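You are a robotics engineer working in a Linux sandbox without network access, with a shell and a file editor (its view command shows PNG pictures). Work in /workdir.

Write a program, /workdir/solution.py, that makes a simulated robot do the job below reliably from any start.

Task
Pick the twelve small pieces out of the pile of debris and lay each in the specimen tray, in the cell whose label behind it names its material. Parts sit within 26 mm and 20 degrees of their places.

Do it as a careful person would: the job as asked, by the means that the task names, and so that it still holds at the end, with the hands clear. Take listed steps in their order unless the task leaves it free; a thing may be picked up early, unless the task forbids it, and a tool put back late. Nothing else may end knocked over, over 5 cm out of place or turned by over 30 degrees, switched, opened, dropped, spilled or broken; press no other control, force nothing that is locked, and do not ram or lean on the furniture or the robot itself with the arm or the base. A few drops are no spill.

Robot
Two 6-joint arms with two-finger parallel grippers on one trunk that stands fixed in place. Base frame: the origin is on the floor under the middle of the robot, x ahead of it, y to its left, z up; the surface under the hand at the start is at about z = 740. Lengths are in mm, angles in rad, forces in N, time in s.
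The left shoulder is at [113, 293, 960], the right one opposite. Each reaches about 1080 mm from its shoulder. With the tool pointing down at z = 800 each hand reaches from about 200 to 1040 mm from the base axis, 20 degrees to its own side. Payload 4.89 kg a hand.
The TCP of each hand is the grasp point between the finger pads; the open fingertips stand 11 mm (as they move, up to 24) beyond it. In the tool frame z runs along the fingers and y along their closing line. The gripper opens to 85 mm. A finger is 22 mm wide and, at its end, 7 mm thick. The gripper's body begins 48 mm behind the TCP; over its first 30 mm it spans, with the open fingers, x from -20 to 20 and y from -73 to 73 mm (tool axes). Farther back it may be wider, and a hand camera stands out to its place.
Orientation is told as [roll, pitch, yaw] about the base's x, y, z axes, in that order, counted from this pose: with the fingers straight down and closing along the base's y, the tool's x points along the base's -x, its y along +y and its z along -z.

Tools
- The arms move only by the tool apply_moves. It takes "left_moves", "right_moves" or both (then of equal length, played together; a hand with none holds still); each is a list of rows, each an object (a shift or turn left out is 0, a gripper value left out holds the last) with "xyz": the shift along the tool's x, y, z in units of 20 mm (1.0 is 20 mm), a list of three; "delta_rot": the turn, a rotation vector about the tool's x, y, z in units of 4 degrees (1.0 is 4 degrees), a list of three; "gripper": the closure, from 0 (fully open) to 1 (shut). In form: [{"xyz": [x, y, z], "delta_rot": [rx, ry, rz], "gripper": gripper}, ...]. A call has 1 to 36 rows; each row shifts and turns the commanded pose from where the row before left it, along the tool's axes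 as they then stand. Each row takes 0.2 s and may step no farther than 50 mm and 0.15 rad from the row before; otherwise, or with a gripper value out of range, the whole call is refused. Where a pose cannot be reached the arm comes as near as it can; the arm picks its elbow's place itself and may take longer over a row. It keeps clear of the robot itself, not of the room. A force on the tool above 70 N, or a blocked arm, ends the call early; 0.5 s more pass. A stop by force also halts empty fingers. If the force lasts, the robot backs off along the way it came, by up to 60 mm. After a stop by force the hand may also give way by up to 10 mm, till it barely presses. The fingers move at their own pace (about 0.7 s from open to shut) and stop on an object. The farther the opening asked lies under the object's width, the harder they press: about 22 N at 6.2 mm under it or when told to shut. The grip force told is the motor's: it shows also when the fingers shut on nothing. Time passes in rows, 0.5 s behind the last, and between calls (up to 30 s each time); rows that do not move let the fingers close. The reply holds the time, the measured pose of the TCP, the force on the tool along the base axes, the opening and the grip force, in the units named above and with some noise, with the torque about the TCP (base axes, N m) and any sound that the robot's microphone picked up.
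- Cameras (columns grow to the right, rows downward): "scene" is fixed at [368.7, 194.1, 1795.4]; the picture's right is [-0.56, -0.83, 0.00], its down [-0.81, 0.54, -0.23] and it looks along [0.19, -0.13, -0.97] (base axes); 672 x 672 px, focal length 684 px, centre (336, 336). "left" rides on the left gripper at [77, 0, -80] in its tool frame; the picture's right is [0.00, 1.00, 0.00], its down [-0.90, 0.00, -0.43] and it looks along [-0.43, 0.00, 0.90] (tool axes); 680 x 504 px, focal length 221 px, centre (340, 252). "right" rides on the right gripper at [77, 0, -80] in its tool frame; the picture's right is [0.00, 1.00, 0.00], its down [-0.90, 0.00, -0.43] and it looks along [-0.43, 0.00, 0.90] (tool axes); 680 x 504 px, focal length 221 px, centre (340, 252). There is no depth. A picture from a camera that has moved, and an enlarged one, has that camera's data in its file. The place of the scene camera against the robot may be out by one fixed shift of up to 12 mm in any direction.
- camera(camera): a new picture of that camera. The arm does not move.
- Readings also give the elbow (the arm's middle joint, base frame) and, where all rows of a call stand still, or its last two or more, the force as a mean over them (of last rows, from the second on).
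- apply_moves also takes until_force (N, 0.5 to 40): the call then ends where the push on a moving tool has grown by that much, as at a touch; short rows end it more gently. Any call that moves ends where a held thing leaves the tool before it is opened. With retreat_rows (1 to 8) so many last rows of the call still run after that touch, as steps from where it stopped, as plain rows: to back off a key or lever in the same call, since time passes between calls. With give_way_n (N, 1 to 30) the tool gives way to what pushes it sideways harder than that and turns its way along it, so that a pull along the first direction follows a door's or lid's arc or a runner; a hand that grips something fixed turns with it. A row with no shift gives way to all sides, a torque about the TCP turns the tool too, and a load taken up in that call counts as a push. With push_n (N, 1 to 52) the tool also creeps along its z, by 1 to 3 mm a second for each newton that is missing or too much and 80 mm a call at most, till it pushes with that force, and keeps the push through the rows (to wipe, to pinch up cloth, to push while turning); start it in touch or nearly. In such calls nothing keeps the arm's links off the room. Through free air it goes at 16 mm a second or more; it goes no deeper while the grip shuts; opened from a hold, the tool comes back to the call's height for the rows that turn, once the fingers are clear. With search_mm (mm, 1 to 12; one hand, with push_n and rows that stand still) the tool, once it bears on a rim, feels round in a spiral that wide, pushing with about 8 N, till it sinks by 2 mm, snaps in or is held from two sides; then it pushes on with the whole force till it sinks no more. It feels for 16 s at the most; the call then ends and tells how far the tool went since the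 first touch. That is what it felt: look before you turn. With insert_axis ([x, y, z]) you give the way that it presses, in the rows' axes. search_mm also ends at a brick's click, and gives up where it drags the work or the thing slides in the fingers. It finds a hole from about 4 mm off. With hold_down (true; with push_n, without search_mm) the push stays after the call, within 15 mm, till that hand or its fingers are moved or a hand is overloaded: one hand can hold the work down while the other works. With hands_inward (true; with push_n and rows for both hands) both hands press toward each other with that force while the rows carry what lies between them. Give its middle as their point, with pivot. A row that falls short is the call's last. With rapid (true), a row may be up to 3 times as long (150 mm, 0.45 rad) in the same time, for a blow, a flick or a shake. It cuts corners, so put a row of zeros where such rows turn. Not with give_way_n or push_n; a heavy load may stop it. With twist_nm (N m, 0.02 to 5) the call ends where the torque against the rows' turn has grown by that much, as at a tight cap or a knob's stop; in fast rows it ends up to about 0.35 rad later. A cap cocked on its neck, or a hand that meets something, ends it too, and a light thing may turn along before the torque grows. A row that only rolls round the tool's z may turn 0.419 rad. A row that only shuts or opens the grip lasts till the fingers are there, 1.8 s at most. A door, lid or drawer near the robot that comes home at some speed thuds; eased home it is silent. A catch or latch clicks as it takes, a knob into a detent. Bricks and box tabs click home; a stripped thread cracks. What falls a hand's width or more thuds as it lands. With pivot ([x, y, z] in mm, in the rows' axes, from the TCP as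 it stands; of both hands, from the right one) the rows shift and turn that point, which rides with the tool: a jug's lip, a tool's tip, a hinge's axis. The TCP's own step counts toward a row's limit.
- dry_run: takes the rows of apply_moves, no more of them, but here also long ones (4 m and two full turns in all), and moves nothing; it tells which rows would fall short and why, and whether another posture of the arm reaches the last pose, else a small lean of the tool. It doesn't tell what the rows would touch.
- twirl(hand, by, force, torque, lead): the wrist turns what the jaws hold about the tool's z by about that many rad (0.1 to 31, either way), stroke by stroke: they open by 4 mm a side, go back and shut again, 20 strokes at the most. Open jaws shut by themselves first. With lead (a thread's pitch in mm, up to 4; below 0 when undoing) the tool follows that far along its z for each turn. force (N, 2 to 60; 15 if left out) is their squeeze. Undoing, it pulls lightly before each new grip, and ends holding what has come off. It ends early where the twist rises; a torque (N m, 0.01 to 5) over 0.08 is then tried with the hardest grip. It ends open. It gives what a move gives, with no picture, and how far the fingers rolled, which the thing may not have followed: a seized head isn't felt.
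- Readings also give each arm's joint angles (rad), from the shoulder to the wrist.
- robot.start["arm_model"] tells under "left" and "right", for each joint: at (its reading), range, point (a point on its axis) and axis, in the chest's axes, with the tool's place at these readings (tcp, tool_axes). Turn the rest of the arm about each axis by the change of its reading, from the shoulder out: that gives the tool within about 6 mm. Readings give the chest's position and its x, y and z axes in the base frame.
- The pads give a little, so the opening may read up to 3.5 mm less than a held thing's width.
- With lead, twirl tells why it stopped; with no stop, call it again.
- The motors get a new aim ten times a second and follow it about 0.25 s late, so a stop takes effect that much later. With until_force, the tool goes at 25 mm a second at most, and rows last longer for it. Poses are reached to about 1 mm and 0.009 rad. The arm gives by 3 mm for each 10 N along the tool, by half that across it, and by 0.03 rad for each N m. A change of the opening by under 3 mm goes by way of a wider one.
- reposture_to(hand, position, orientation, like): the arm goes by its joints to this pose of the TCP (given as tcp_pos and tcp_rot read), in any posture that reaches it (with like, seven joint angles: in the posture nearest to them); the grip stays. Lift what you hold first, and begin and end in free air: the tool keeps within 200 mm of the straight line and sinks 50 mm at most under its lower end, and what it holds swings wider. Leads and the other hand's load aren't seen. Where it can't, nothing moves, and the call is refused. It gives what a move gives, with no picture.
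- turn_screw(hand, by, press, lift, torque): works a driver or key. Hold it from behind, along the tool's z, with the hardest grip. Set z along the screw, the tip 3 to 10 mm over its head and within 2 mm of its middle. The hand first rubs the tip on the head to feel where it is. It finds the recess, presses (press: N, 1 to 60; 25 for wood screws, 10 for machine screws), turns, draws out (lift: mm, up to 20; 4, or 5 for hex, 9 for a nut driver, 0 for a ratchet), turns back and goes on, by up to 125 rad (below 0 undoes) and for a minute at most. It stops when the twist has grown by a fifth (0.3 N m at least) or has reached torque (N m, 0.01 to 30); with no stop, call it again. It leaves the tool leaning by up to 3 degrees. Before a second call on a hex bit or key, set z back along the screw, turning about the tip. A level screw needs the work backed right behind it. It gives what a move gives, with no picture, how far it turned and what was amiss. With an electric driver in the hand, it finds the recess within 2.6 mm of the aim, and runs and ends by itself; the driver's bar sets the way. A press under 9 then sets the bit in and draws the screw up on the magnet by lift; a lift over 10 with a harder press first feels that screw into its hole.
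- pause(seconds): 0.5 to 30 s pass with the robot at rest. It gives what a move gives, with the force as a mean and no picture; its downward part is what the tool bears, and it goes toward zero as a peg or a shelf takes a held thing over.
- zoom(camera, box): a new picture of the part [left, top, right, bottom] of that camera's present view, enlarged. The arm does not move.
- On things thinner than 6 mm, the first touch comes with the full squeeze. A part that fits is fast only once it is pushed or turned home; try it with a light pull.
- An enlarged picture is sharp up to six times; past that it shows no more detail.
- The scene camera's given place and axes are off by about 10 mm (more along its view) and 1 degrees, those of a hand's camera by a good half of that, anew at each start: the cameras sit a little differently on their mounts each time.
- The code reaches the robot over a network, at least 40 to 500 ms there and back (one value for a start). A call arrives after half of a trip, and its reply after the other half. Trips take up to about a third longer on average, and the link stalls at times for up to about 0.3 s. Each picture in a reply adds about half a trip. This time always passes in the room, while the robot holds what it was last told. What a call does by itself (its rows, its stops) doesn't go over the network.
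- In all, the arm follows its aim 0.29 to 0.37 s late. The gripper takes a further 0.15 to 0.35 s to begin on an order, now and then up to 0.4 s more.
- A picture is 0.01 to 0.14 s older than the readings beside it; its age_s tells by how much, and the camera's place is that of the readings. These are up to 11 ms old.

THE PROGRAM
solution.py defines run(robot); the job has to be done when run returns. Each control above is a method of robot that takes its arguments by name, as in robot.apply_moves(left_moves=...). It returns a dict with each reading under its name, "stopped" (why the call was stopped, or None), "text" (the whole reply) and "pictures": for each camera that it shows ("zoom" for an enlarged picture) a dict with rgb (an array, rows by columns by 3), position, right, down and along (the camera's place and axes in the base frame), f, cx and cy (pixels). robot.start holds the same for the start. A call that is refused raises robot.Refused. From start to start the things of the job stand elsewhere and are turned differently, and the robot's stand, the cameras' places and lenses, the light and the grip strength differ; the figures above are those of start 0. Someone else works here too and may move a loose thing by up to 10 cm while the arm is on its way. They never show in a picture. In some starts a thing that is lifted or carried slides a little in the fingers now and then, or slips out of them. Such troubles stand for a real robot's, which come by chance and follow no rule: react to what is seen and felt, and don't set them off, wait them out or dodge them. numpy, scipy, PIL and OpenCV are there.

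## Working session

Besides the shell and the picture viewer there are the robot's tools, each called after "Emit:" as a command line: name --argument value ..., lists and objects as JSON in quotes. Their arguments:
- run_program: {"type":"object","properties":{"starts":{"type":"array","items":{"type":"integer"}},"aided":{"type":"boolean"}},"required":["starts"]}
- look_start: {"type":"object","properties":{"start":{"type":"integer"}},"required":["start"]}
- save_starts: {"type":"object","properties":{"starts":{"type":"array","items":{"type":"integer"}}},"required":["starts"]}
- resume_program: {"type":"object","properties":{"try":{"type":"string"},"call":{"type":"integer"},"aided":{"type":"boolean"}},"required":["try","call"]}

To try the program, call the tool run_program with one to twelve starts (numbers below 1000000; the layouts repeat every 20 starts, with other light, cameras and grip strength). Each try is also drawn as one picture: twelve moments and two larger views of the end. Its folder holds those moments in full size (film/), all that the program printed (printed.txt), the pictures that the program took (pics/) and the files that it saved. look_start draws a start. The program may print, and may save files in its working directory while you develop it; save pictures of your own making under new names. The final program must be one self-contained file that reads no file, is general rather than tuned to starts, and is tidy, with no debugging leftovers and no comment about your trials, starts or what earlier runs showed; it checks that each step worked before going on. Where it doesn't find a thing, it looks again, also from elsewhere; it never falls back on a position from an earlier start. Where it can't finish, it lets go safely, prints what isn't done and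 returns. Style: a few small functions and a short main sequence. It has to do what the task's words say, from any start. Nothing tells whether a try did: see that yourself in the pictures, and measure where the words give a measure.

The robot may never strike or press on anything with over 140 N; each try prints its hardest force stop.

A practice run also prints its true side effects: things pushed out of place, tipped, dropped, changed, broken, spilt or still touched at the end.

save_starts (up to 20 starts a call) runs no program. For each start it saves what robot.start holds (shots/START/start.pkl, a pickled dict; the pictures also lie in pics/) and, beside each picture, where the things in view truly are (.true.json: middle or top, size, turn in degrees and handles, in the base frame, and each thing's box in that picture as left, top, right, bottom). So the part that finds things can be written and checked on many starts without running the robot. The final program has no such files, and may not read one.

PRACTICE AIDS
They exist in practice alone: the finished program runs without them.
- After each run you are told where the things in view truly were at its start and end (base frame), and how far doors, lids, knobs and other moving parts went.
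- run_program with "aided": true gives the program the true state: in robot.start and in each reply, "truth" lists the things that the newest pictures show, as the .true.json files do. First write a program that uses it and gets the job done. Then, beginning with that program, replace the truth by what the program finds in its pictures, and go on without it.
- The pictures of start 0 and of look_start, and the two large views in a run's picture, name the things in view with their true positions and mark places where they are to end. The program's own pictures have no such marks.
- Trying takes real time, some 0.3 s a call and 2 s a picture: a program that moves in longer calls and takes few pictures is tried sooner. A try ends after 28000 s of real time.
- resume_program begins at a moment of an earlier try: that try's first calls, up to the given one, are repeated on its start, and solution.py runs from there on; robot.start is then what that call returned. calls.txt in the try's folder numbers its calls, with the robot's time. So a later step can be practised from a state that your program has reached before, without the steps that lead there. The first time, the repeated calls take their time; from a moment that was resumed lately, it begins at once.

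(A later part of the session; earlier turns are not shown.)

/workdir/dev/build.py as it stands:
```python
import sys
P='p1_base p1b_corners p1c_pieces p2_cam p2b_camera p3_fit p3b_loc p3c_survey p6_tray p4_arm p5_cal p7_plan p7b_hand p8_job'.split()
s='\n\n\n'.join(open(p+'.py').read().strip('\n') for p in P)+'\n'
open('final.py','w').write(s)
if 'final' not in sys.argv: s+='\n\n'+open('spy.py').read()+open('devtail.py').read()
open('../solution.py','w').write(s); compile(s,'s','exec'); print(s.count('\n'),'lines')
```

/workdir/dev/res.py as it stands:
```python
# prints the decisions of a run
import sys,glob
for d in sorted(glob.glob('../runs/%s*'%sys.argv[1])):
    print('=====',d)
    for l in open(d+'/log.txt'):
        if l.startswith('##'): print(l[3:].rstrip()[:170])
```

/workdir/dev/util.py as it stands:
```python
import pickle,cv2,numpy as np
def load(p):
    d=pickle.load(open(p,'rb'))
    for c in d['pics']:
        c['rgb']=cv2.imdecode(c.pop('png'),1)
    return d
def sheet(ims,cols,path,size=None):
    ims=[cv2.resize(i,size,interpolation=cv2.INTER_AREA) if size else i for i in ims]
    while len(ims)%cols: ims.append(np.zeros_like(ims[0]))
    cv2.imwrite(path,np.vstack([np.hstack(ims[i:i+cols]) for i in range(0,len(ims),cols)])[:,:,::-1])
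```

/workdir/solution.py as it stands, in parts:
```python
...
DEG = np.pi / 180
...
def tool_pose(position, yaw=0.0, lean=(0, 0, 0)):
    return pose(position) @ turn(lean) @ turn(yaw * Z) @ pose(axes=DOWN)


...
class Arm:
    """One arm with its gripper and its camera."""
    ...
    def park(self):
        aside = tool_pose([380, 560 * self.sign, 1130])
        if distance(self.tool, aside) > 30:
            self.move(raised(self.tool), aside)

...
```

View /workdir/runs/011_start2/film.png

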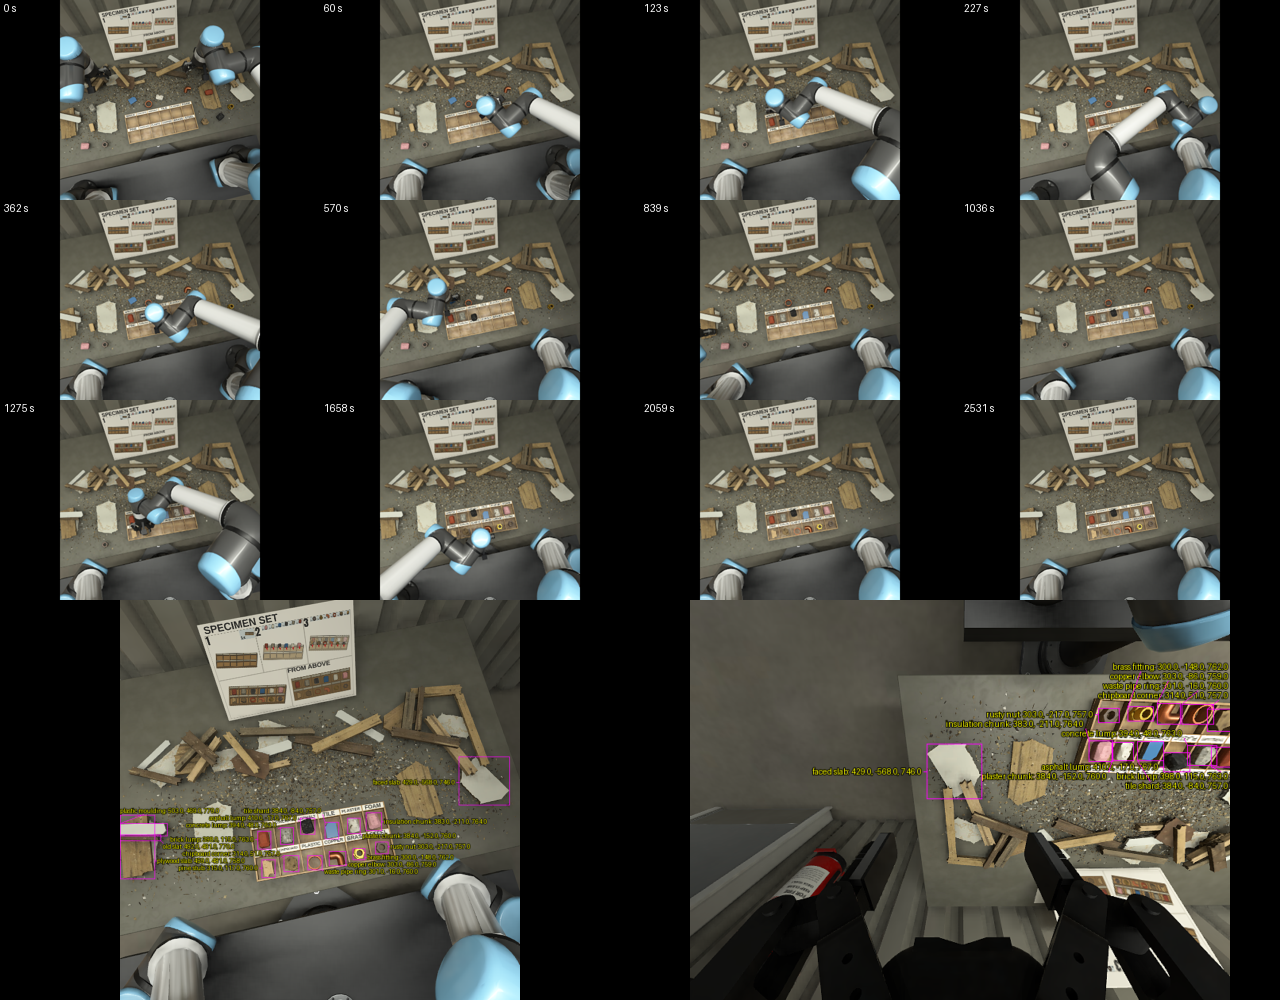

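```bash
cd /workdir/dev; python res.py 011_start2 | grep -v -e hover -e 'still_there.*True' | cut -c1-150 | head -130; grep -n -A14 'plan CONCRETE' ../runs/011_start0/log.txt | cut -c1-200
```

```text
===== ../runs/011_start2
fit_tray [349.6 -49.9 763.5] yaw -0 tilt 0 8.3s
fit_tray [349.6 -50.  763.8] yaw -0 tilt 0 4.0s
fit_tray [338.  -29.  750.7] yaw -1 tilt 0 1.2s
find_tray None 18.6s
leads BRICK [[465.0, -372.0], [510.0, -245.0], [472.0, -5.0]] 2.6s
locate BRICK at [ 464.6 -372.4  753.7] exp False -> 0.63 [ 463.1 -372.1  764.3] yaw 88 tilt 0 1.9s
plan BRICK spots 0 cost 0.2 right lean 0/0 w 31.8 gap 12 d 11.0 start [ 463.1 -372.2  776.6] end [383.1 117.6 774.9] 0.1s
pick 0 w 31.7/31.8 err [-0.1 -0.9  0.6] 0.0s
bring True w 31.7 err [0.4 1.1 1.6] 0.0s
locate BRICK at [383.1 117.6 762.7] exp True -> 0.62 [384.5 118.2 763.4] yaw 0 tilt 0 1.7s
sort BRICK handled True done True 6.6s
leads CONCRETE [[245.0, 25.0], [517.0, 335.0], [242.0, 120.0], [242.0, 538.0]] 4.0s
locate CONCRETE at [244.6  25.1 753.7] exp False -> 0.14 [241.2  38.2 764.9] yaw -179 tilt 15 1.9s
locate CONCRETE at [517.2 335.1 753.7] exp False -> 0.59 [516.2 330.  761. ] yaw 22 tilt 22 1.6s
plan CONCRETE spots 0 cost 0.6 left lean 19/15 w 34.7 gap 12 d 8.5 start [513.3 333.8 774.6] end [379.4  50.6 776.7] 0.2s
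pick 0 w 34.9/34.7 err [-0.5  1.5  1.7] 0.0s
bring True w 34.9 err [-1.3  0.5  1.6] 0.0s
locate CONCRETE at [383.1  50.6 762.7] exp True -> 0.55 [382.2  50.2 762.7] yaw 1 tilt 1 1.7s
sort CONCRETE handled True done True 9.8s
leads ASPHALT [[307.0, -400.0], [177.0, -85.0], [180.0, 78.0], [200.0, -410.0]] 3.3s
locate ASPHALT at [ 307.1 -399.9  753.7] exp False -> 0.67 [ 305.3 -401.2  753.5] yaw -65 tilt 1 1.5s
plan ASPHALT spots 0 cost 0.0 left lean 1/0 w 34.0 gap 12 d 9.0 start [ 305.2 -401.1  767.6] end [383.1 -16.4 774.7] 0.1s
pick None w 45.6/34.0 err [ 2.8 -2.1 53. ] 0.0s
locate ASPHALT at [ 305.3 -401.2  753.5] exp True -> 0.67 [ 305.2 -401.2  753.3] yaw -65 tilt 1 1.3s
plan ASPHALT spots 0 cost 2.3 left lean 31/30 w 34.0 gap 12 d 4.0 start [ 301.2 -392.4  769.7] end [373.6 -16.4 777.2] 0.1s
locate ASPHALT at [ 305.2 -401.2  753.3] exp True -> 0.67 [ 305.4 -401.1  753.3] yaw -65 tilt 1 1.4s
plan ASPHALT spots 0 cost 3.0 left lean 1/0 w 34.0 gap 12 d 9.0 start [ 305.3 -401.   767.3] end [383.1 -16.4 774.7] 0.1s
pick None w 45.5/34.0 err [ 1.6  3.3 55.9] 0.0s
locate ASPHALT at [ 305.4 -401.1  753.3] exp True -> 0.65 [ 305.3 -401.1  753.5] yaw -65 tilt 0 1.5s
plan ASPHALT spots 0 cost 3.3 right lean 45/45 w 34.0 gap 12 d 4.0 start [ 310.9 -413.3  767. ] end [396.6 -16.4 774.1] 0.1s
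pick 0 w 34.4/34.0 err [-1.1  0.6  0.3] 0.0s
bring True w 34.4 err [ 0.5 -0.6  1.4] 0.0s
locate ASPHALT at [383.1 -16.4 760.7] exp True -> 0.34 [402.7 -14.8 780. ] yaw 0 tilt 16 1.8s
leads ASPHALT [[407.0, -15.0], [182.0, -80.0], [177.0, 80.0], [195.0, 418.0]] 3.9s
locate ASPHALT at [407.1 -14.9 753.7] exp False -> 0.63 [402.9 -15.5 778. ] yaw -1 tilt 8 1.7s
plan ASPHALT spots 0 cost 0.1 right lean 8/0 w 34.0 gap 12 d 9.0 start [401.1 -15.5 791.9] end [383.1 -16.4 774.7] 0.1s
pick 9.82009826323359 w 33.8/34.0 err [ 2.3 -1.8  9.8] 0.0s
bring True w 33.3 err [ 0.1  1.2 29.9] 0.1s
locate ASPHALT at [383.1 -16.4 760.7] exp True -> 0.23 [380.1 -17.2 779.9] yaw 1 tilt 22 1.8s
leads ASPHALT [[387.0, -15.0], [177.0, -85.0], [180.0, 75.0], [200.0, -405.0]] 4.4s
locate ASPHALT at [387.1 -14.9 753.7] exp False -> 0.30 [381.1 -14.2 786.9] yaw -9 tilt 39 1.8s
locate ASPHALT at [177.1 -84.9 753.7] exp False -> 0.21 [179.2 -62.2 758.6] yaw 136 tilt 94 1.9s
leads ASPHALT [[200.0, -402.0], [180.0, 90.0], [197.0, 423.0], [485.0, 78.0]] 4.5s
locate ASPHALT at [ 199.6 -402.4  753.7] exp False -> 0.23 [ 209.1 -378.   767.7] yaw -90 tilt 90 1.8s
locate ASPHALT at [179.6  90.1 753.7] exp False -> 0.21 [179.1 111.9 778.1] yaw -91 tilt 88 1.7s
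leads ASPHALT [[625.0, 305.0], [625.0, -725.0], [622.0, -405.0], [632.0, 620.0]] 4.2s
locate ASPHALT at [624.6 305.1 753.7] exp False -> 0.12 [633.1 328.2 760.1] yaw 82 tilt 25 1.9s
locate ASPHALT at [ 624.6 -724.9  753.7] exp False -> 0.13 [ 620.6 -750.9  767.1] yaw -175 tilt 35 1.9s
leads ASPHALT [[195.0, 418.0], [197.0, -20.0], [485.0, 78.0], [407.0, 53.0]] 5.2s
locate ASPHALT at [194.7 417.6 753.7] exp False -> 0.18 [209.2 413.  767.2] yaw 85 tilt 90 2.0s
locate ASPHALT at [197.1 -19.9 753.7] exp False -> 0.20 [175.5  -5.1 759.7] yaw -90 tilt 87 2.1s
leads ASPHALT [[485.0, 78.0], [407.0, 53.0], [207.0, -587.0], [592.0, -375.0]] 5.3s
locate ASPHALT at [484.6  77.6 753.7] exp False -> 0.15 [471.6 100.6 780.6] yaw 89 tilt 23 2.0s
locate ASPHALT at [407.1  52.6 753.7] exp False -> 0.20 [403.1  50.3 787.1] yaw -2 tilt 19 1.9s
leads ASPHALT [[632.0, 623.0], [207.0, -200.0], [620.0, -405.0], [210.0, -370.0]] 5.3s
locate ASPHALT at [632.2 622.6 753.7] exp False -> 0.14 [618.3 612.6 766.9] yaw -2 tilt 14 1.8s
locate ASPHALT at [ 207.1 -199.9  753.7] exp False -> 0.15 [ 184.5 -205.6  765.9] yaw 86 tilt 19 2.0s
sort ASPHALT handled True done False 73.5s
leads TILE [[515.0, 90.0], [372.0, -70.0], [457.0, 110.0], [455.0, -50.0]] 4.6s
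locate TILE at [514.6  90.1 753.7] exp False -> 0.64 [514.8  90.7 748.2] yaw -69 tilt 0 1.8s
plan TILE spots 0 cost 0.1 left lean 0/0 w 33.6 gap 12 d 5.0 start [514.8  90.6 766.3] end [383.1 -83.4 774.8] 0.1s
pick 0 w 33.7/33.6 err [ 0.8  0.5 -1. ] 0.0s
bring True w 33.9 err [-0.3  0.3  5.8] 0.1s
locate TILE at [383.1 -83.4 756.7] exp True -> 0.59 [383.4 -83.  756.4] yaw -2 tilt 1 2.0s
sort TILE handled True done True 9.1s
leads PLASTER [[500.0, -72.0], [470.0, 433.0], [485.0, 465.0], [510.0, 513.0]] 4.2s
locate PLASTER at [499.6 -72.4 753.7] exp False -> 0.68 [499.  -72.2 751.6] yaw -114 tilt 0 1.7s
plan PLASTER spots 0 cost 0.1 left lean 0/0 w 31.5 gap 12 d 7.5 start [499.  -72.2 767.4] end [ 383.1 -150.4  775. ] 0.1s
pick 0 w 31.5/31.5 err [-1.2  0.9 -1.6] 0.0s
bring True w 31.5 err [-0.7  0.8 -1.1] 0.0s
locate PLASTER at [ 383.1 -150.4  759.2] exp True -> 0.63 [ 382.9 -149.6  759.3] yaw 1 tilt 0 1.7s
sort PLASTER handled True done True 8.1s
leads FOAM [[307.0, 403.0]] 2.8s
locate FOAM at [307.2 402.6 753.7] exp False -> 0.75 [308.  401.7 755.5] yaw -102 tilt 0 1.9s
plan FOAM spots 0 cost 0.8 right lean 15/15 w 36.3 gap 12 d 9.5 start [307.3 398.3 768.3] end [ 386.5 -217.4  776.5] 0.2s
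locate FOAM at [308.  401.7 755.5] exp True -> 0.77 [308.  401.8 755.2] yaw -102 tilt 0 1.9s
plan FOAM spots 0 cost 3.8 right lean 15/15 w 36.3 gap 12 d 9.5 start [307.3 398.4 768. ] end [ 386.5 -217.4  776.5] 0.1s
locate FOAM at [308.  401.8 755.2] exp True -> 0.72 [308.2 401.9 755.8] yaw -102 tilt 0 2.1s
plan FOAM spots 0 cost 4.5 left lean 45/45 w 36.3 gap 12 d 7.0 start [310.5 412.7 767. ] end [ 371.9 -217.4  774.8] 0.1s
plan FOAM spots 9 cost 3.7 right lean 0/0 w 47.5 gap 12 d 12.0 start [308.1 401.8 765. ] end [499.  -72.2 764.9] 2.6s
locate FOAM at [308.2 401.9 755.8] exp True -> 0.73 [308.  401.7 755.8] yaw -102 tilt 0 1.8s
plan FOAM spots 0 cost 4.5 left lean 45/45 w 36.3 gap 12 d 7.0 start [310.3 412.5 767. ] end [ 371.9 -217.4  774.8] 0.1s
plan FOAM spots 10 cost 4.5 left lean 45/45 w 36.3 gap 12 d 7.0 start [310.3 412.5 767. ] end [ 371.9 -217.4  774.8] 2.9s
pick 0 w 35.8/36.3 err [-1.7 -0.   0.3] 0.0s
bring True w 35.8 err [128.9 272.2   7.7] 0.1s
locate FOAM at [ 383.1 -217.4  763.7] exp True -> 0.10 [ 373.1 -197.   763.2] yaw 3 tilt 14 2.1s
leads FOAM [[495.0, 45.0]] 2.7s
locate FOAM at [494.6  45.1 753.7] exp False -> 0.60 [493.6  44.3 755.6] yaw 35 tilt 0 2.1s
plan FOAM spots 0 cost 0.1 left lean 0/0 w 36.3 gap 12 d 12.0 start [493.5  44.3 766.4] end [ 383.1 -217.4  774.5] 0.1s
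pick 0 w 35.4/36.3 err [-0.9  0.8  0.4] 0.0s
bring True w 35.4 err [ 1.  -0.3  0.5] 0.0s
locate FOAM at [ 383.1 -217.4  763.7] exp True -> 0.58 [ 383.1 -210.8  764.1] yaw 4 tilt 0 2.0s
sort FOAM handled True done True 26.9s
leads PINE [[387.0, 508.0], [630.0, 110.0], [390.0, -342.0], [402.0, 353.0]] 5.6s
locate PINE at [387.2 507.6 753.7] exp False -> 0.41 [385.  498.6 753.7] yaw 87 tilt 88 2.0s
locate PINE at [385.  498.6 753.7] exp False -> 0.18 [395.5 484.8 761.2] yaw -3 tilt 16 1.9s
locate PINE at [629.6 110.1 753.7] exp False -> 0.27 [622.7 107.2 760.2] yaw 27 tilt 15 2.2s
leads PINE [[510.0, -387.0], [397.0, -340.0], [382.0, -367.0], [530.0, -520.0]] 5.9s
locate PINE at [ 509.6 -387.4  753.7] exp False -> 0.17 [ 491.4 -394.7  759.3] yaw -179 tilt 18 2.1s
locate PINE at [ 397.1 -339.9  753.7] exp False -> 0.22 [ 395.2 -349.9  755.6] yaw -3 tilt 22 2.1s
leads PINE [[377.0, -25.0], [380.0, -372.0], [505.0, -595.0], [632.0, -592.0]] 5.7s
locate PINE at [377.1 -24.9 753.7] exp False -> 0.36 [375.2 -28.9 752.4] yaw -93 tilt 91 1.8s
locate PINE at [375.2 -28.9 752.4] exp False -> 0.37 [372.9 -27.5 768.9] yaw 88 tilt 101 1.8s
locate PINE at [ 379.6 -372.4  753.7] exp False -> 0.13 [ 390.4 -366.5  754.1] yaw -178 tilt 23 1.6s
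leads PINE [[437.0, -402.0], [402.0, 353.0], [522.0, 465.0], [292.0, 33.0]] 3.3s
locate PINE at [ 437.1 -402.4  753.7] exp False -> 0.17 [ 416.  -379.4  772.4] yaw -178 tilt 26 1.9s
locate PINE at [402.2 352.6 753.7] exp False -> 0.61 [404.  347.9 753.6] yaw -172 tilt 90 1.7s
plan PINE spots 0 cost inf left lean 90/0 w 26.8 gap 12 d 8.0 start [401.8 363.4 753.6] end [301.1 117.6 775.3] 0.1s
plan PINE spots 12 cost 9.6 left lean 60/30 w 51.4 gap 12 d 3.0 start [401.8 362.9 762.3] end [507.2  95.1 766.8] 2.2s
pick None w 63.3/51.4 err [-3.8 13.6  7.5] 0.0s
locate PINE at [404.  347.9 753.6] exp True -> 0.59 [403.9 348.1 753.4] yaw -172 tilt 90 1.9s
plan PINE spots 0 cost inf left lean 90/0 w 26.8 gap 12 d 8.0 start [401.7 363.6 753.4] end [301.1 117.6 775.3] 0.1s
plan PINE spots 13 cost 12.4 left lean 30/60 w 51.4 gap 12 d 0.0 start [402.3 358.3 771.1] end [404.  365.7 761.9] 2.4s
pick 0 w 51.8/51.4 err [-0.7 -0.6 -0.4] 0.0s
bring True w 51.8 err [-1.8  1.8  6. ] 0.0s
locate PINE at [404.  347.9 751.7] exp True -> 0.57 [402.3 352.7 751.4] yaw -1 tilt 1 1.8s
plan PINE spots 0 cost 0.1 right lean 1/0 w 26.8 gap 12 d 8.0 start [402.4 352.9 767. ] end [301.1 117.6 775.3] 0.1s
pick 0 w 28.1/26.8 err [-1.  -1.6  1.5] 0.0s
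bring True w 28.1 err [12.6 -0.3  1.3] 0.1s
locate PINE at [301.1 117.6 759.7] exp True -> 0.52 [314.3 116.5 759.6] yaw -0 tilt 1 1.9s
sort PINE handled True done True 52.2s
leads CHIPBOARD [[297.0, -300.0], [470.0, 510.0], [387.0, 15.0], [392.0, 518.0]] 3.7s
locate CHIPBOARD at [ 297.1 -299.9  753.7] exp False -> 0.60 [ 296.8 -301.5  749.5] yaw 22 tilt 0 1.4s
plan CHIPBOARD spots 0 cost 0.1 left lean 0/0 w 36.4 gap 12 d 5.5 start [ 296.8 -301.6  766.8] end [301.1  50.6 774.5] 0.1s
locate CHIPBOARD at [ 296.8 -301.5  749.5] exp True -> 0.61 [ 296.7 -301.4  749.2] yaw 23 tilt 0 1.5s
plan CHIPBOARD spots 0 cost 1.5 right lean 30/30 w 36.4 gap 12 d 0.5 start [ 307.  -297.3  768.5] end [312.3  50.6 776.5] 0.1s
pick 0 w 36.9/36.4 err [-0.   1.4 -0. ] 0.0s
bring True w 36.9 err [12.4  0.   3.1] 0.0s
locate CHIPBOARD at [301.1  50.6 757.2] exp True -> 0.57 [313.3  51.4 757.8] yaw 1 tilt 1 1.5s
78:## plan CONCRETE spots 0 cost 0.3 left lean 0/0 w 34.7 gap 12 d 11.0 start [496.8 454.9 766.3] end [483.5 150.8 774.9] 0.1s
79-63 apply_moves left 23 {} t 162.7 [497.8, 455.3, 836.9] [-0.007, 0.003, -2.209] F [0.3, 0.3, 0.5] w 47.0 0.0 None []
80-64 pic 29 {'camera': 'left', 'box': [263, 198, 404, 303]} ('x',)
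81-## hover 0.65 0.5
82-## still_there CONCRETE True 0.1s
83-65 apply_moves left 17 {'until_force': 5} t 167.7 [496.5, 453.0, 766.5] [-0.007, 0.003, -2.209] F [0.3, -0.6, 0.5] w 47.0 0.0 None []
84-66 apply_moves left 1 {} t 170.0 [496.4, 453.1, 766.6] [-0.007, 0.003, -2.209] F [0.0, -0.5, 0.1] w 34.8 22.0 None []
85-## pick 0 w 34.8/34.7 err [-0.4 -1.8  0.3] 0.0s
86-67 apply_moves left 7 {} t 172.4 [495.9, 454.3, 839.8] [-0.007, 0.003, -2.209] F [0.6, -0.1, -1.5] w 34.8 21.9 None []
87-68 apply_moves left 21 {} t 177.8 [482.4, 149.5, 839.9] [-0.004, -0.003, -0.001] F [0.3, -0.1, -1.1] w 34.8 22.0 None []
88-69 apply_moves left 15 {'until_force': 5} t 181.7 [484.6, 151.7, 779.4] [-0.004, -0.003, -0.001] F [-0.4, 0.2, -1.7] w 34.8 21.5 None []
89-70 apply_moves left 9 {'until_force': 3} t 183.9 [483.7, 151.3, 774.7] [0.007, 0.0, -0.002] F [0.3, -0.3, 0.1] w 34.8 21.5 stopped in row 6 (left hand): the force on the tool changed by as much as 
90-## bring True w 34.8 err [ 0.2  0.5 -0.2] 0.0s
91-71 apply_moves left 1 {} t 185.6 [483.6, 151.0, 774.6] [0.007, 0.0, -0.002] F [-0.1, -2.1, -0.2] w 39.1 0.0 None []
92-72 apply_moves left 8 {} t 188.1 [483.5, 151.5, 839.9] [0.007, 0.0, -0.002] F [0.3, -0.2, 0.0] w 40.8 0.1 None []
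```

```bash
cd /workdir/runs/011_start2; grep -v -e ' pic ' log.txt | grep -n -e 'stopped' -e 'short' -e sound -e '## plan' -e '## bring' -e '## pick'| grep -v -e 'None \[\]' | sed -e 's/the force on the tool changed by as much as.*/TOUCH/' -e 's/apply_moves//' | cut -c1-330 | sed -n 8,75p
```

```text
63:## bring True w 34.9 err [-1.3  0.5  1.6] 0.0s
76:## plan ASPHALT spots 0 cost 0.0 left lean 1/0 w 34.0 gap 12 d 9.0 start [ 305.2 -401.1  767.6] end [383.1 -16.4 774.7] 0.1s
81:94  left 17 {'until_force': 5} t 223.8 [308.1, -402.4, 820.7] [0.003, -0.01, -1.134] F [-0.1, 0.1, -0.2] w 45.6 0.0 None ['left hand out of reach, approached as far as the arm can: row 5 (row 5: the arm would meet the other arm; short by 5.0 mm and 0.0 rad)']
83:## pick None w 45.6/34.0 err [ 2.8 -2.1 53. ] 0.0s
90:## plan ASPHALT spots 0 cost 2.3 left lean 31/30 w 34.0 gap 12 d 4.0 start [ 301.2 -392.4  769.7] end [373.6 -16.4 777.2] 0.1s
92:104  left 26 {} t 250.7 [298.3, -272.5, 870.9] [-0.057, -0.482, -1.012] F [0.5, 0.1, 0.6] w 45.7 0.1 None ['left hand out of reach, approached as far as the arm can: row 21 (row 21: the arm would meet the other arm; short by 4.0 mm and 0.0 rad)']
99:## plan ASPHALT spots 0 cost 3.0 left lean 1/0 w 34.0 gap 12 d 9.0 start [ 305.3 -401.   767.3] end [383.1 -16.4 774.7] 0.1s
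104:115  left 17 {'until_force': 5} t 279.6 [306.5, -398.8, 822.3] [0.005, -0.011, -1.135] F [1.0, 0.2, -0.2] w 45.5 0.1 None ['left hand out of reach, approached as far as the arm can: row 5 (row 5: the arm would meet the other arm; short by 4.0 mm and 0.0 rad)']
106:## pick None w 45.5/34.0 err [ 1.6  3.3 55.9] 0.0s
113:## plan ASPHALT spots 0 cost 3.3 right lean 45/45 w 34.0 gap 12 d 4.0 start [ 310.9 -413.3  767. ] end [396.6 -16.4 774.1] 0.1s
119:## pick 0 w 34.4/34.0 err [-1.1  0.6  0.3] 0.0s
123:131  right 9 {'until_force': 3} t 321.6 [397.1, -17.0, 775.5] [0.002, 0.791, 0.002] F [-0.4, -0.4, -0.5] w 34.4 34.0 stopped in row 5 (right hand): TOUCH
124:## bring True w 34.4 err [ 0.5 -0.6  1.4] 0.0s
136:## plan ASPHALT spots 0 cost 0.1 right lean 8/0 w 34.0 gap 12 d 9.0 start [401.1 -15.5 791.9] end [383.1 -16.4 774.7] 0.1s
140:150  right 16 {'until_force': 5} t 365.5 [403.5, -17.3, 801.6] [0.0, -0.133, -0.017] F [-0.4, 0.8, 1.4] w 46.3 0.2 stopped in row 14 (right hand): TOUCH
143:## pick 9.82009826323359 w 33.8/34.0 err [ 2.3 -1.8  9.8] 0.0s
146:155  right 13 {'until_force': 5} t 374.7 [381.6, -17.2, 813.5] [-0.004, -0.004, 0.002] F [-0.2, 0.2, 1.4] w 33.8 33.6 stopped in row 8 (right hand): TOUCH
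148:157  right 9 {'until_force': 5} t 378.3 [389.5, -16.3, 812.9] [0.005, 0.004, 0.002] F [0.6, -0.6, -0.1] w 33.8 33.8 stopped in row 4 (right hand): TOUCH
150:159  right 9 {'until_force': 5} t 381.8 [378.1, -15.4, 814.6] [-0.004, 0.003, -0.007] F [0.4, 0.2, 0.8] w 33.3 33.4 stopped in row 3 (right hand): TOUCH
152:161  right 9 {'until_force': 5} t 385.7 [393.9, -16.5, 813.5] [-0.002, -0.005, 0.002] F [-0.5, -0.6, -0.5] w 33.3 34.0 stopped in row 4 (right hand): TOUCH
154:163  right 9 {'until_force': 5} t 389.4 [372.0, -17.0, 816.3] [0.002, 0.003, 0.002] F [0.6, 0.0, -1.5] w 33.3 33.5 stopped in row 3 (right hand): TOUCH
156:165  right 10 {'until_force': 5} t 393.2 [383.2, -15.2, 814.4] [0.0, 0.002, -0.002] F [0.5, -0.3, 0.4] w 33.3 33.7 stopped in row 4 (right hand): TOUCH
157:## bring True w 33.3 err [ 0.1  1.2 29.9] 0.1s
174:191  left 24 {} t 452.7 [294.1, -229.4, 881.6] [0.002, -0.002, 0.0] F [0.3, 0.7, -0.1] w 85.3 0.0 None ['left hand out of reach, approached as far as the arm can: row 20 (row 20: the arm would meet the other arm; short by 32.0 mm and 0.0 rad)']
175:193  left 8 {} t 454.2 [294.7, -229.3, 881.5] [0.0, -0.002, 0.0] F [0.6, -0.4, -0.2] w 85.3 0.0 None ['left hand out of reach, approached as far as the arm can: row 1 (row 1: the arm would meet the other arm; short by 42.0 mm and 0.017 rad)']
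196:223  right 26 {} t 528.9 [298.9, 240.2, 914.3] [0.091, -0.019, -0.005] F [-0.2, -0.5, -0.5] w 85.5 0.0 None ['right hand out of reach, approached as far as the arm can: row 19 (row 19: the arm would meet the other arm; short by 15.0 mm and 0.0 rad)']
197:225  right 6 {} t 530.5 [299.5, 240.0, 913.9] [0.092, -0.019, -0.005] F [-1.3, 0.2, -0.4] w 85.5 0.1 None ['right hand out of reach, approached as far as the arm can: row 1 (row 1: the arm would meet the other arm; short by 34.0 mm and 0.017 rad)']
222:261  left 6 {} t 615.2 [258.5, -229.5, 843.2] [0.007, -0.002, -0.007] F [0.8, -0.5, 0.1] w 85.3 0.1 None ['left hand out of reach, approached as far as the arm can: row 3 (row 3: the arm would meet the other arm; short by 8.0 mm and 0.0 rad)']
230:## plan TILE spots 0 cost 0.1 left lean 0/0 w 33.6 gap 12 d 5.0 start [514.8  90.6 766.3] end [383.1 -83.4 774.8] 0.1s
236:## pick 0 w 33.7/33.6 err [ 0.8  0.5 -1. ] 0.0s
239:278  left 15 {'until_force': 5} t 657.6 [382.1, -82.5, 801.2] [0.001, 0.003, -0.003] F [1.2, 0.1, 1.0] w 33.7 34.0 stopped in row 10 (left hand): TOUCH
241:280  left 8 {'until_force': 5} t 661.1 [388.7, -84.8, 801.4] [-0.002, -0.002, -0.003] F [1.1, -0.6, 1.1] w 33.9 33.5 stopped in row 4 (left hand): TOUCH
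243:282  left 9 {'until_force': 5} t 664.8 [377.1, -83.1, 801.3] [-0.002, -0.004, 0.005] F [-0.6, 0.4, 0.5] w 33.9 33.8 stopped in row 4 (left hand): TOUCH
245:284  left 9 {'until_force': 5} t 669.2 [395.7, -83.7, 791.4] [0.002, 0.007, -0.003] F [-1.0, -0.5, 1.0] w 33.9 33.4 stopped in row 6 (left hand): TOUCH
247:286  left 7 {'until_force': 5} t 673.4 [371.3, -82.9, 789.5] [-0.002, 0.0, -0.004] F [0.1, -0.2, 0.7] w 33.9 33.5 stopped in row 5 (left hand): TOUCH
249:288  left 6 {'until_force': 5} t 677.4 [382.8, -83.1, 780.6] [-0.002, 0.0, 0.005] F [-0.8, -0.3, -0.1] w 33.9 33.6 stopped in row 6 (left hand): TOUCH
250:## bring True w 33.9 err [-0.3  0.3  5.8] 0.1s
262:## plan PLASTER spots 0 cost 0.1 left lean 0/0 w 31.5 gap 12 d 7.5 start [499.  -72.2 767.4] end [ 383.1 -150.4  775. ] 0.1s
269:## pick 0 w 31.5/31.5 err [-1.2  0.9 -1.6] 0.0s
273:312  left 9 {'until_force': 3} t 737.2 [382.4, -149.6, 773.9] [0.0, 0.0, 0.0] F [0.3, 0.6, 0.4] w 31.5 33.7 stopped in row 7 (left hand): TOUCH
274:## bring True w 31.5 err [-0.7  0.8 -1.1] 0.0s
286:## plan FOAM spots 0 cost 0.8 right lean 15/15 w 36.3 gap 12 d 9.5 start [307.3 398.3 768.3] end [ 386.5 -217.4  776.5] 0.2s
288:329  right 26 {} t 774.8 [310.7, 303.6, 865.9] [0.033, 0.237, -1.634] F [-0.5, -0.4, 1.1] w 48.2 0.1 None ['right hand out of reach, approached as far as the arm can: row 22 (row 22: the arm would meet the other arm; short by 36.0 mm and 0.07 rad)']
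295:## plan FOAM spots 0 cost 3.8 right lean 15/15 w 36.3 gap 12 d 9.5 start [307.3 398.4 768. ] end [ 386.5 -217.4  776.5] 0.1s
297:338  right 26 {} t 800.4 [308.7, 307.9, 860.7] [0.033, 0.246, -1.639] F [-0.5, 0.6, 0.4] w 47.5 0.0 None ['right hand out of reach, approached as far as the arm can: row 22 (row 22: the arm would meet the other arm; short by 30.0 mm and 0.052 rad)']
299:340  right 5 {} t 803.0 [309.0, 307.9, 860.8] [0.033, 0.248, -1.639] F [0.0, 0.7, 0.1] w 53.4 0.0 None ['right hand out of reach, approached as far as the arm can: row 1 (row 1: the arm would meet the other arm; short by 14.0 mm and 0.0 rad)']
304:## plan FOAM spots 0 cost 4.5 left lean 45/45 w 36.3 gap 12 d 7.0 start [310.5 412.7 767. ] end [ 371.9 -217.4  774.8] 0.1s
305:## plan FOAM spots 9 cost 3.7 right lean 0/0 w 47.5 gap 12 d 12.0 start [308.1 401.8 765. ] end [499.  -72.2 764.9] 2.6s
307:347  right 27 {} t 828.2 [319.1, 249.9, 888.7] [0.004, -0.007, -0.178] F [-0.9, -0.9, 0.3] w 59.9 0.2 None ['right hand out of reach, approached as far as the arm can: row 21 (row 21: the arm would meet the other arm; short by 23.0 mm and 0.0 rad)']
309:349  right 5 {} t 830.6 [319.4, 249.8, 888.7] [0.005, -0.007, -0.178] F [0.2, 0.7, 0.0] w 65.8 0.2 None ['right hand out of reach, approached as far as the arm can: row 1 (row 1: the arm would meet the other arm; short by 16.0 mm and 0.0 rad)']
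314:## plan FOAM spots 0 cost 4.5 left lean 45/45 w 36.3 gap 12 d 7.0 start [310.3 412.5 767. ] end [ 371.9 -217.4  774.8] 0.1s
315:## plan FOAM spots 10 cost 4.5 left lean 45/45 w 36.3 gap 12 d 7.0 start [310.3 412.5 767. ] end [ 371.9 -217.4  774.8] 2.9s
321:## pick 0 w 35.8/36.3 err [-1.7 -0.   0.3] 0.0s
323:360  left 36 {} t 862.9 [326.0, 256.1, 839.4] [-0.576, 0.057, 0.218] F [-0.4, 0.0, -0.7] w 35.8 33.5 None ["left hand out of reach, approached as far as the arm can: row 10 (row 10: the arm would meet the robot's body; short by 4.0 mm and 0.035 rad)"]
325:362  left 36 {} t 867.1 [330.5, 260.8, 816.5] [-0.543, -0.227, -0.279] F [0.0, -0.3, 0.8] w 35.8 33.5 None ["left hand out of reach, approached as far as the arm can: row 7 (row 7: the arm would meet the robot's body; short by 9.0 mm and 0.052 rad)"]
327:364  left 36 {'until_force': 5} t 881.9 [500.8, 54.8, 782.5] [0.195, 0.052, -2.328] F [-0.8, -0.3, 1.2] w 35.8 33.5 stopped in row 32 (left hand): TOUCH
328:## bring True w 35.8 err [128.9 272.2   7.7] 0.1s
340:## plan FOAM spots 0 cost 0.1 left lean 0/0 w 36.3 gap 12 d 12.0 start [493.5  44.3 766.4] end [ 383.1 -217.4  774.5] 0.1s
346:## pick 0 w 35.4/36.3 err [-0.9  0.8  0.4] 0.0s
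350:388  left 9 {'until_force': 3} t 938.1 [384.1, -217.7, 775.0] [0.002, -0.002, 0.002] F [-0.2, 0.0, 0.7] w 35.4 33.5 stopped in row 6 (left hand): TOUCH
351:## bring True w 35.4 err [ 1.  -0.3  0.5] 0.0s
403:## plan PINE spots 0 cost inf left lean 90/0 w 26.8 gap 12 d 8.0 start [401.8 363.4 753.6] end [301.1 117.6 775.3] 0.1s
404:## plan PINE spots 12 cost 9.6 left lean 60/30 w 51.4 gap 12 d 3.0 start [401.8 362.9 762.3] end [507.2  95.1 766.8] 2.2s
408:464  left 17 {'until_force': 5} t 1111.0 [399.0, 376.1, 768.6] [-0.021, 1.047, 1.698] F [0.1, 0.4, 0.2] w 63.3 0.1 stopped in row 14 (left hand): TOUCH
410:## pick None w 63.3/51.4 err [-3.8 13.6  7.5] 0.0s
416:## plan PINE spots 0 cost inf left lean 90/0 w 26.8 gap 12 d 8.0 start [401.7 363.6 753.4] end [301.1 117.6 775.3] 0.1s
417:## plan PINE spots 13 cost 12.4 left lean 30/60 w 51.4 gap 12 d 0.0 start [402.3 358.3 771.1] end [404.  365.7 761.9] 2.4s
423:## pick 0 w 51.8/51.4 err [-0.7 -0.6 -0.4] 0.0s
```

```bash
cd /workdir/dev; sed -n '/^125 /,/^170 /p' ../runs/011_start2/log.txt | cut -c1-150 | grep -v '^15[6-9]\|^16[0-4]'; cat > t_c.py <<'E'
from util import *
import sys
d=load('../runs/011_start0/data.pkl'); last=None
for c in d['pics']:
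    for t in c['truth'] or []:
        if t['name']=='brick lump' and t['centre']!=last: last=t['centre']; print(c['n'],t['centre'],t['yaw'])
d=load('../runs/011_start2/data.pkl'); last=None
for c in d['pics']:
    for t in c['truth'] or []:
        if t['name']=='asphalt lump' and t['centre']!=last: last=t['centre']; print(c['n'],t)
sheet([c['rgb'] for c in d['pics'] if 134<c['n']<180 and c['cam']!='scene'][:9],3,'a.png',(450,334))
E
python t_c.py
```

```text
125 pic 48 {'camera': 'right', 'box': [266, 192, 409, 298]} ('x',)
## hover 0.63 0.4
## still_there ASPHALT True 0.1s
126 apply_moves right 17 {'until_force': 5} t 306.9 [309.7, -412.7, 767.1] [0.001, 0.78, -1.134] F [-0.2, -0.9, 0.9] w 46.7 0.0 None []
127 apply_moves right 1 {} t 309.2 [309.8, -412.7, 767.3] [0.003, 0.78, -1.134] F [0.7, -0.1, 0.9] w 34.4 33.8 None []
## pick 0 w 34.4/34.0 err [-1.1  0.6  0.3] 0.0s
128 apply_moves right 7 {} t 311.6 [310.9, -414.4, 840.9] [0.001, 0.78, -1.134] F [0.0, -0.9, -0.7] w 34.4 33.8 None []
129 apply_moves right 16 {} t 315.9 [396.9, -15.6, 838.7] [-0.002, 0.782, -0.009] F [-0.5, -0.5, -0.9] w 34.4 33.7 None []
130 apply_moves right 15 {'until_force': 5} t 319.8 [397.1, -17.0, 779.6] [-0.001, 0.782, 0.0] F [-0.4, 0.5, -0.2] w 34.4 33.9 None []
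131 apply_moves right 9 {'until_force': 3} t 321.6 [397.1, -17.0, 775.5] [0.002, 0.791, 0.002] F [-0.4, -0.4, -0.5] w 34.4 34.0 stopped in row 5 (righ
## bring True w 34.4 err [ 0.5 -0.6  1.4] 0.0s
132 apply_moves right 1 {} t 323.1 [397.0, -16.8, 775.4] [0.002, 0.791, 0.002] F [-0.1, 0.9, -1.7] w 39.7 0.0 None []
133 apply_moves right 8 {} t 325.6 [419.4, -15.7, 840.8] [0.0, 0.791, 0.002] F [0.3, -0.2, 0.8] w 40.6 0.0 None []
134 apply_moves right 17 {} t 329.8 [378.1, -562.6, 1126.3] [0.002, 0.002, 0.0] F [0.5, 1.2, 0.0] w 40.6 0.1 None []
135 apply_moves left 16 {} t 333.9 [458.0, 43.9, 851.9] [0.003, -0.003, 0.002] F [-0.8, -0.5, 0.1] w 85.3 0.0 None []
136 pic 49 {'camera': 'left', 'box': [112, 46, 370, 236]} ('x',)
137 apply_moves left 5 {} t 336.3 [431.2, -85.4, 850.1] [0.0, 0.0, 0.002] F [-0.1, 0.2, 0.1] w 85.3 0.0 None []
138 pic 50 {'camera': 'left', 'box': [304, 94, 545, 273]} ('x',)
## locate ASPHALT at [383.1 -16.4 760.7] exp True -> 0.34 [402.7 -14.8 780. ] yaw 0 tilt 16 1.8s
139 apply_moves left 19 {} t 343.2 [381.7, 557.5, 1129.9] [-0.002, 0.002, -0.009] F [0.3, 0.3, 0.3] w 85.3 0.0 None []
140 pic 51 {'camera': 'scene', 'box': [350, 162, 672, 484]} ('x',)
141 pic 52 {'camera': 'scene', 'box': [258, 197, 584, 523]} ('x',)
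142 pic 53 {'camera': 'scene', 'box': [78, 233, 409, 563]} ('x',)
143 pic 54 {'camera': 'scene', 'box': [0, 269, 334, 604]} ('x',)
## leads ASPHALT [[407.0, -15.0], [182.0, -80.0], [177.0, 80.0], [195.0, 418.0]] 3.9s
144 apply_moves right 18 {} t 353.5 [484.0, 47.8, 845.2] [0.0, -0.009, 0.0] F [-0.2, -0.3, 0.1] w 85.3 0.1 None []
145 pic 55 {'camera': 'right', 'box': [123, 49, 375, 236]} ('x',)
146 apply_moves right 6 {} t 356.2 [453.7, -87.3, 845.2] [0.002, 0.0, 0.0] F [-0.3, 0.3, 0.1] w 85.3 0.0 None []
147 pic 56 {'camera': 'right', 'box': [319, 102, 550, 273]} ('x',)
## locate ASPHALT at [407.1 -14.9 753.7] exp False -> 0.63 [402.9 -15.5 778. ] yaw -1 tilt 8 1.7s
## plan ASPHALT spots 0 cost 0.1 right lean 8/0 w 34.0 gap 12 d 9.0 start [401.1 -15.5 791.9] end [383.1 -16.4 774.7] 0.1s
148 apply_moves right 7 {} t 361.3 [388.2, -14.3, 858.8] [0.002, -0.133, -0.017] F [-0.8, 0.7, 0.6] w 46.3 0.1 None []
149 pic 57 {'camera': 'right', 'box': [264, 198, 412, 308]} ('x',)
## hover 0.52 0.4
## still_there ASPHALT True 0.1s
150 apply_moves right 16 {'until_force': 5} t 365.5 [403.5, -17.3, 801.6] [0.0, -0.133, -0.017] F [-0.4, 0.8, 1.4] w 46.3 0.2 stopped in row 14 (right
151 apply_moves right 3 {} t 367.0 [403.4, -17.4, 801.6] [0.002, -0.133, -0.017] F [-0.3, 0.1, 0.8] w 46.3 0.1 None []
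152 apply_moves right 1 {} t 368.7 [403.4, -17.3, 801.7] [0.002, -0.133, -0.017] F [-0.6, 0.4, 1.5] w 33.8 33.6 None []
## pick 9.82009826323359 w 33.8/34.0 err [ 2.3 -1.8  9.8] 0.0s
153 apply_moves right 5 {} t 370.7 [404.3, -16.7, 841.4] [0.002, -0.133, -0.017] F [1.3, -0.3, -1.0] w 33.8 34.0 None []
154 apply_moves right 4 {} t 372.4 [382.1, -17.5, 838.6] [-0.004, -0.004, 0.002] F [0.1, -0.3, -0.8] w 33.8 33.8 None []
155 apply_moves right 13 {'until_force': 5} t 374.7 [381.6, -17.2, 813.5] [-0.004, -0.004, 0.002] F [-0.2, 0.2, 1.4] w 33.8 33.6 stopped in row 8 (rig
165 apply_moves right 10 {'until_force': 5} t 393.2 [383.2, -15.2, 814.4] [0.0, 0.002, -0.002] F [0.5, -0.3, 0.4] w 33.3 33.7 stopped in row 4 (right 
## bring True w 33.3 err [ 0.1  1.2 29.9] 0.1s
166 apply_moves right 1 {} t 394.8 [383.1, -15.2, 814.4] [0.0, 0.002, -0.002] F [-1.4, -0.1, 0.0] w 39.3 0.1 None []
167 apply_moves right 6 {} t 396.8 [383.5, -16.5, 844.4] [0.0, 0.002, -0.002] F [0.2, 0.3, -0.7] w 39.3 0.0 None []
168 apply_moves right 17 {} t 401.1 [381.4, -561.9, 1126.5] [0.003, -0.002, 0.0] F [0.8, -0.3, 0.2] w 39.3 0.1 None []
169 apply_moves left 16 {} t 405.2 [461.3, 42.4, 851.4] [-0.002, 0.002, 0.002] F [0.3, 0.2, -0.7] w 85.3 0.0 None []
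170 pic 58 {'camera': 'left', 'box': [114, 40, 373, 232]} ('x',)
3 [615.0, -99.0, 755.0] -135.0
51 [485.0, 219.0, 763.0] 1.0
74 [483.0, 231.0, 763.0] 10.0
167 [483.0, 230.0, 763.0] 10.0
3 {'name': 'asphalt lump', 'centre': [306.0, -401.0, 753.0], 'size': [43.0, 34.0, 26.0], 'yaw': -65.0, 'tilt': 0, 'foot_top_z': [740.0, 766.0]}
136 {'name': 'asphalt lump', 'centre': [403.0, -15.0, 778.0], 'size': [43.0, 34.0, 26.0], 'yaw': -1.0, 'tilt': 8, 'foot_top_z': [762.0, 794.0]}
170 {'name': 'asphalt lump', 'centre': [383.0, -14.0, 784.0], 'size': [43.0, 34.0, 26.0], 'yaw': -3.0, 'tilt': 35, 'foot_top_z': [761.0, 808.0]}
292 {'name': 'asphalt lump', 'centre': [411.0, -16.0, 767.0], 'size': [43.0, 34.0, 26.0], 'yaw': -173.0, 'tilt': 134, 'foot_top_z': [741.0, 793.0]}
316 {'name': 'asphalt lump', 'centre': [411.0, -15.0, 767.0], 'size': [43.0, 34.0, 26.0], 'yaw': -173.0, 'tilt': 134, 'foot_top_z': [741.0, 793.0]}
393 {'name': 'asphalt lump', 'centre': [411.0, -17.0, 767.0], 'size': [43.0, 34.0, 26.0], 'yaw': -172.0, 'tilt': 134, 'foot_top_z': [741.0, 793.0]}
503 {'name': 'asphalt lump', 'centre': [410.0, -17.0, 767.0], 'size': [43.0, 34.0, 26.0], 'yaw': -172.0, 'tilt': 134, 'foot_top_z': [741.0, 793.0]}
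```

View /workdir/dev/a.png

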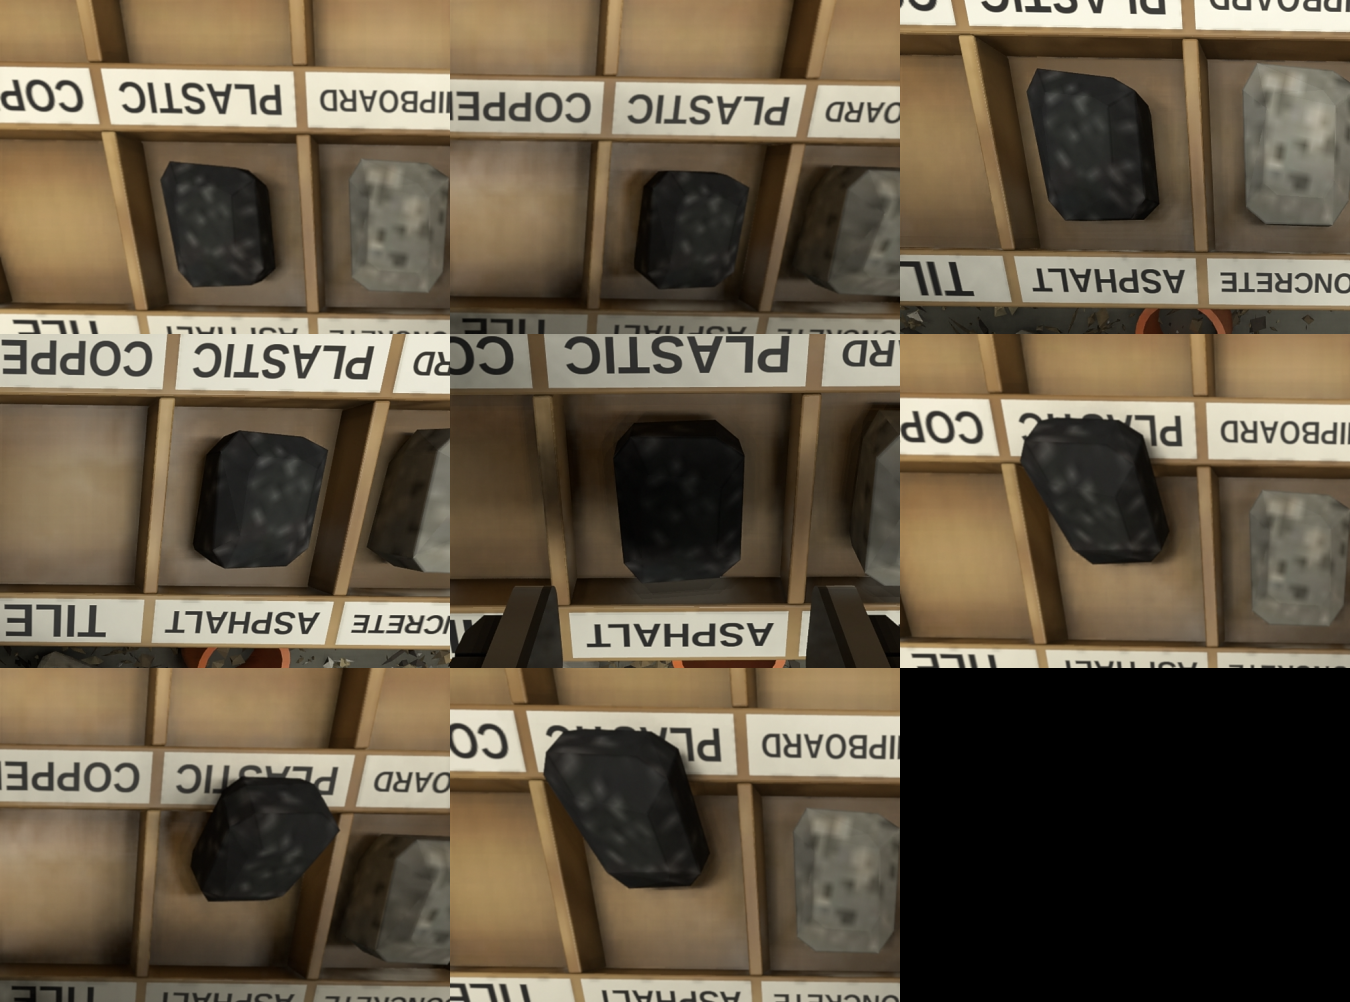

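```bash
cd /workdir/dev; cat > exp3.py <<'E'

def run(robot):
    arms=[Arm(robot,s) for s in('left','right')]
    for a in arms: a.park()
    out=open('log.txt','w')
    def dry(a,goals):
        rows=[];here=a.tool
        for g in goals:
            sh=np.linalg.inv(here)@g; rows.append({'xyz':list(sh[:3,3]/20),'delta_rot':list(Rotation.from_matrix(sh[:3,:3]).as_rotvec()/(4*DEG))}); here=g
        return robot.dry_run(**{a.side+'_moves':rows})
    a=arms[0]
    r=dry(a,[tool_pose([450,200,840])]); print({k:v for k,v in r.items() if not k.startswith(('left','right','chest'))})
    r=dry(a,[tool_pose([450,200,840]),tool_pose([300,-300,840])]); print({k:v for k,v in r.items() if not k.startswith(('left','right','chest'))})
    res=[]
    for a in arms:
      for x in (200,240,280,320,360,400):
        line=''
        for y in range(-560,641,80):
            line+=' '
            for yaw in (0,2,-2):
                T=lambda x,y,z,w=yaw:tool_pose([x,y*a.sign,z],w+np.arctan2(y*a.sign-a.base[1],x-60)*0)
                t=dry(a,[T(480,(y+560)/2,900,0),T(420,y,860,yaw/2),T(x,y,840),T(x,y,770)])['text']
                k='o' if 'other arm' in t else 'b' if 'body' in t else 'i' if 'itself' in t else '?' if 'short by' in t else '.'
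                line+=k; res.append(t) if k=='?' else 0
        print(a.side,x,line,file=out)
    print(*{t[:200] for t in res[::9]},sep='\n',file=out)
E
python build.py final; cat exp3.py >> ../solution.py
```

```text
973 lines
```

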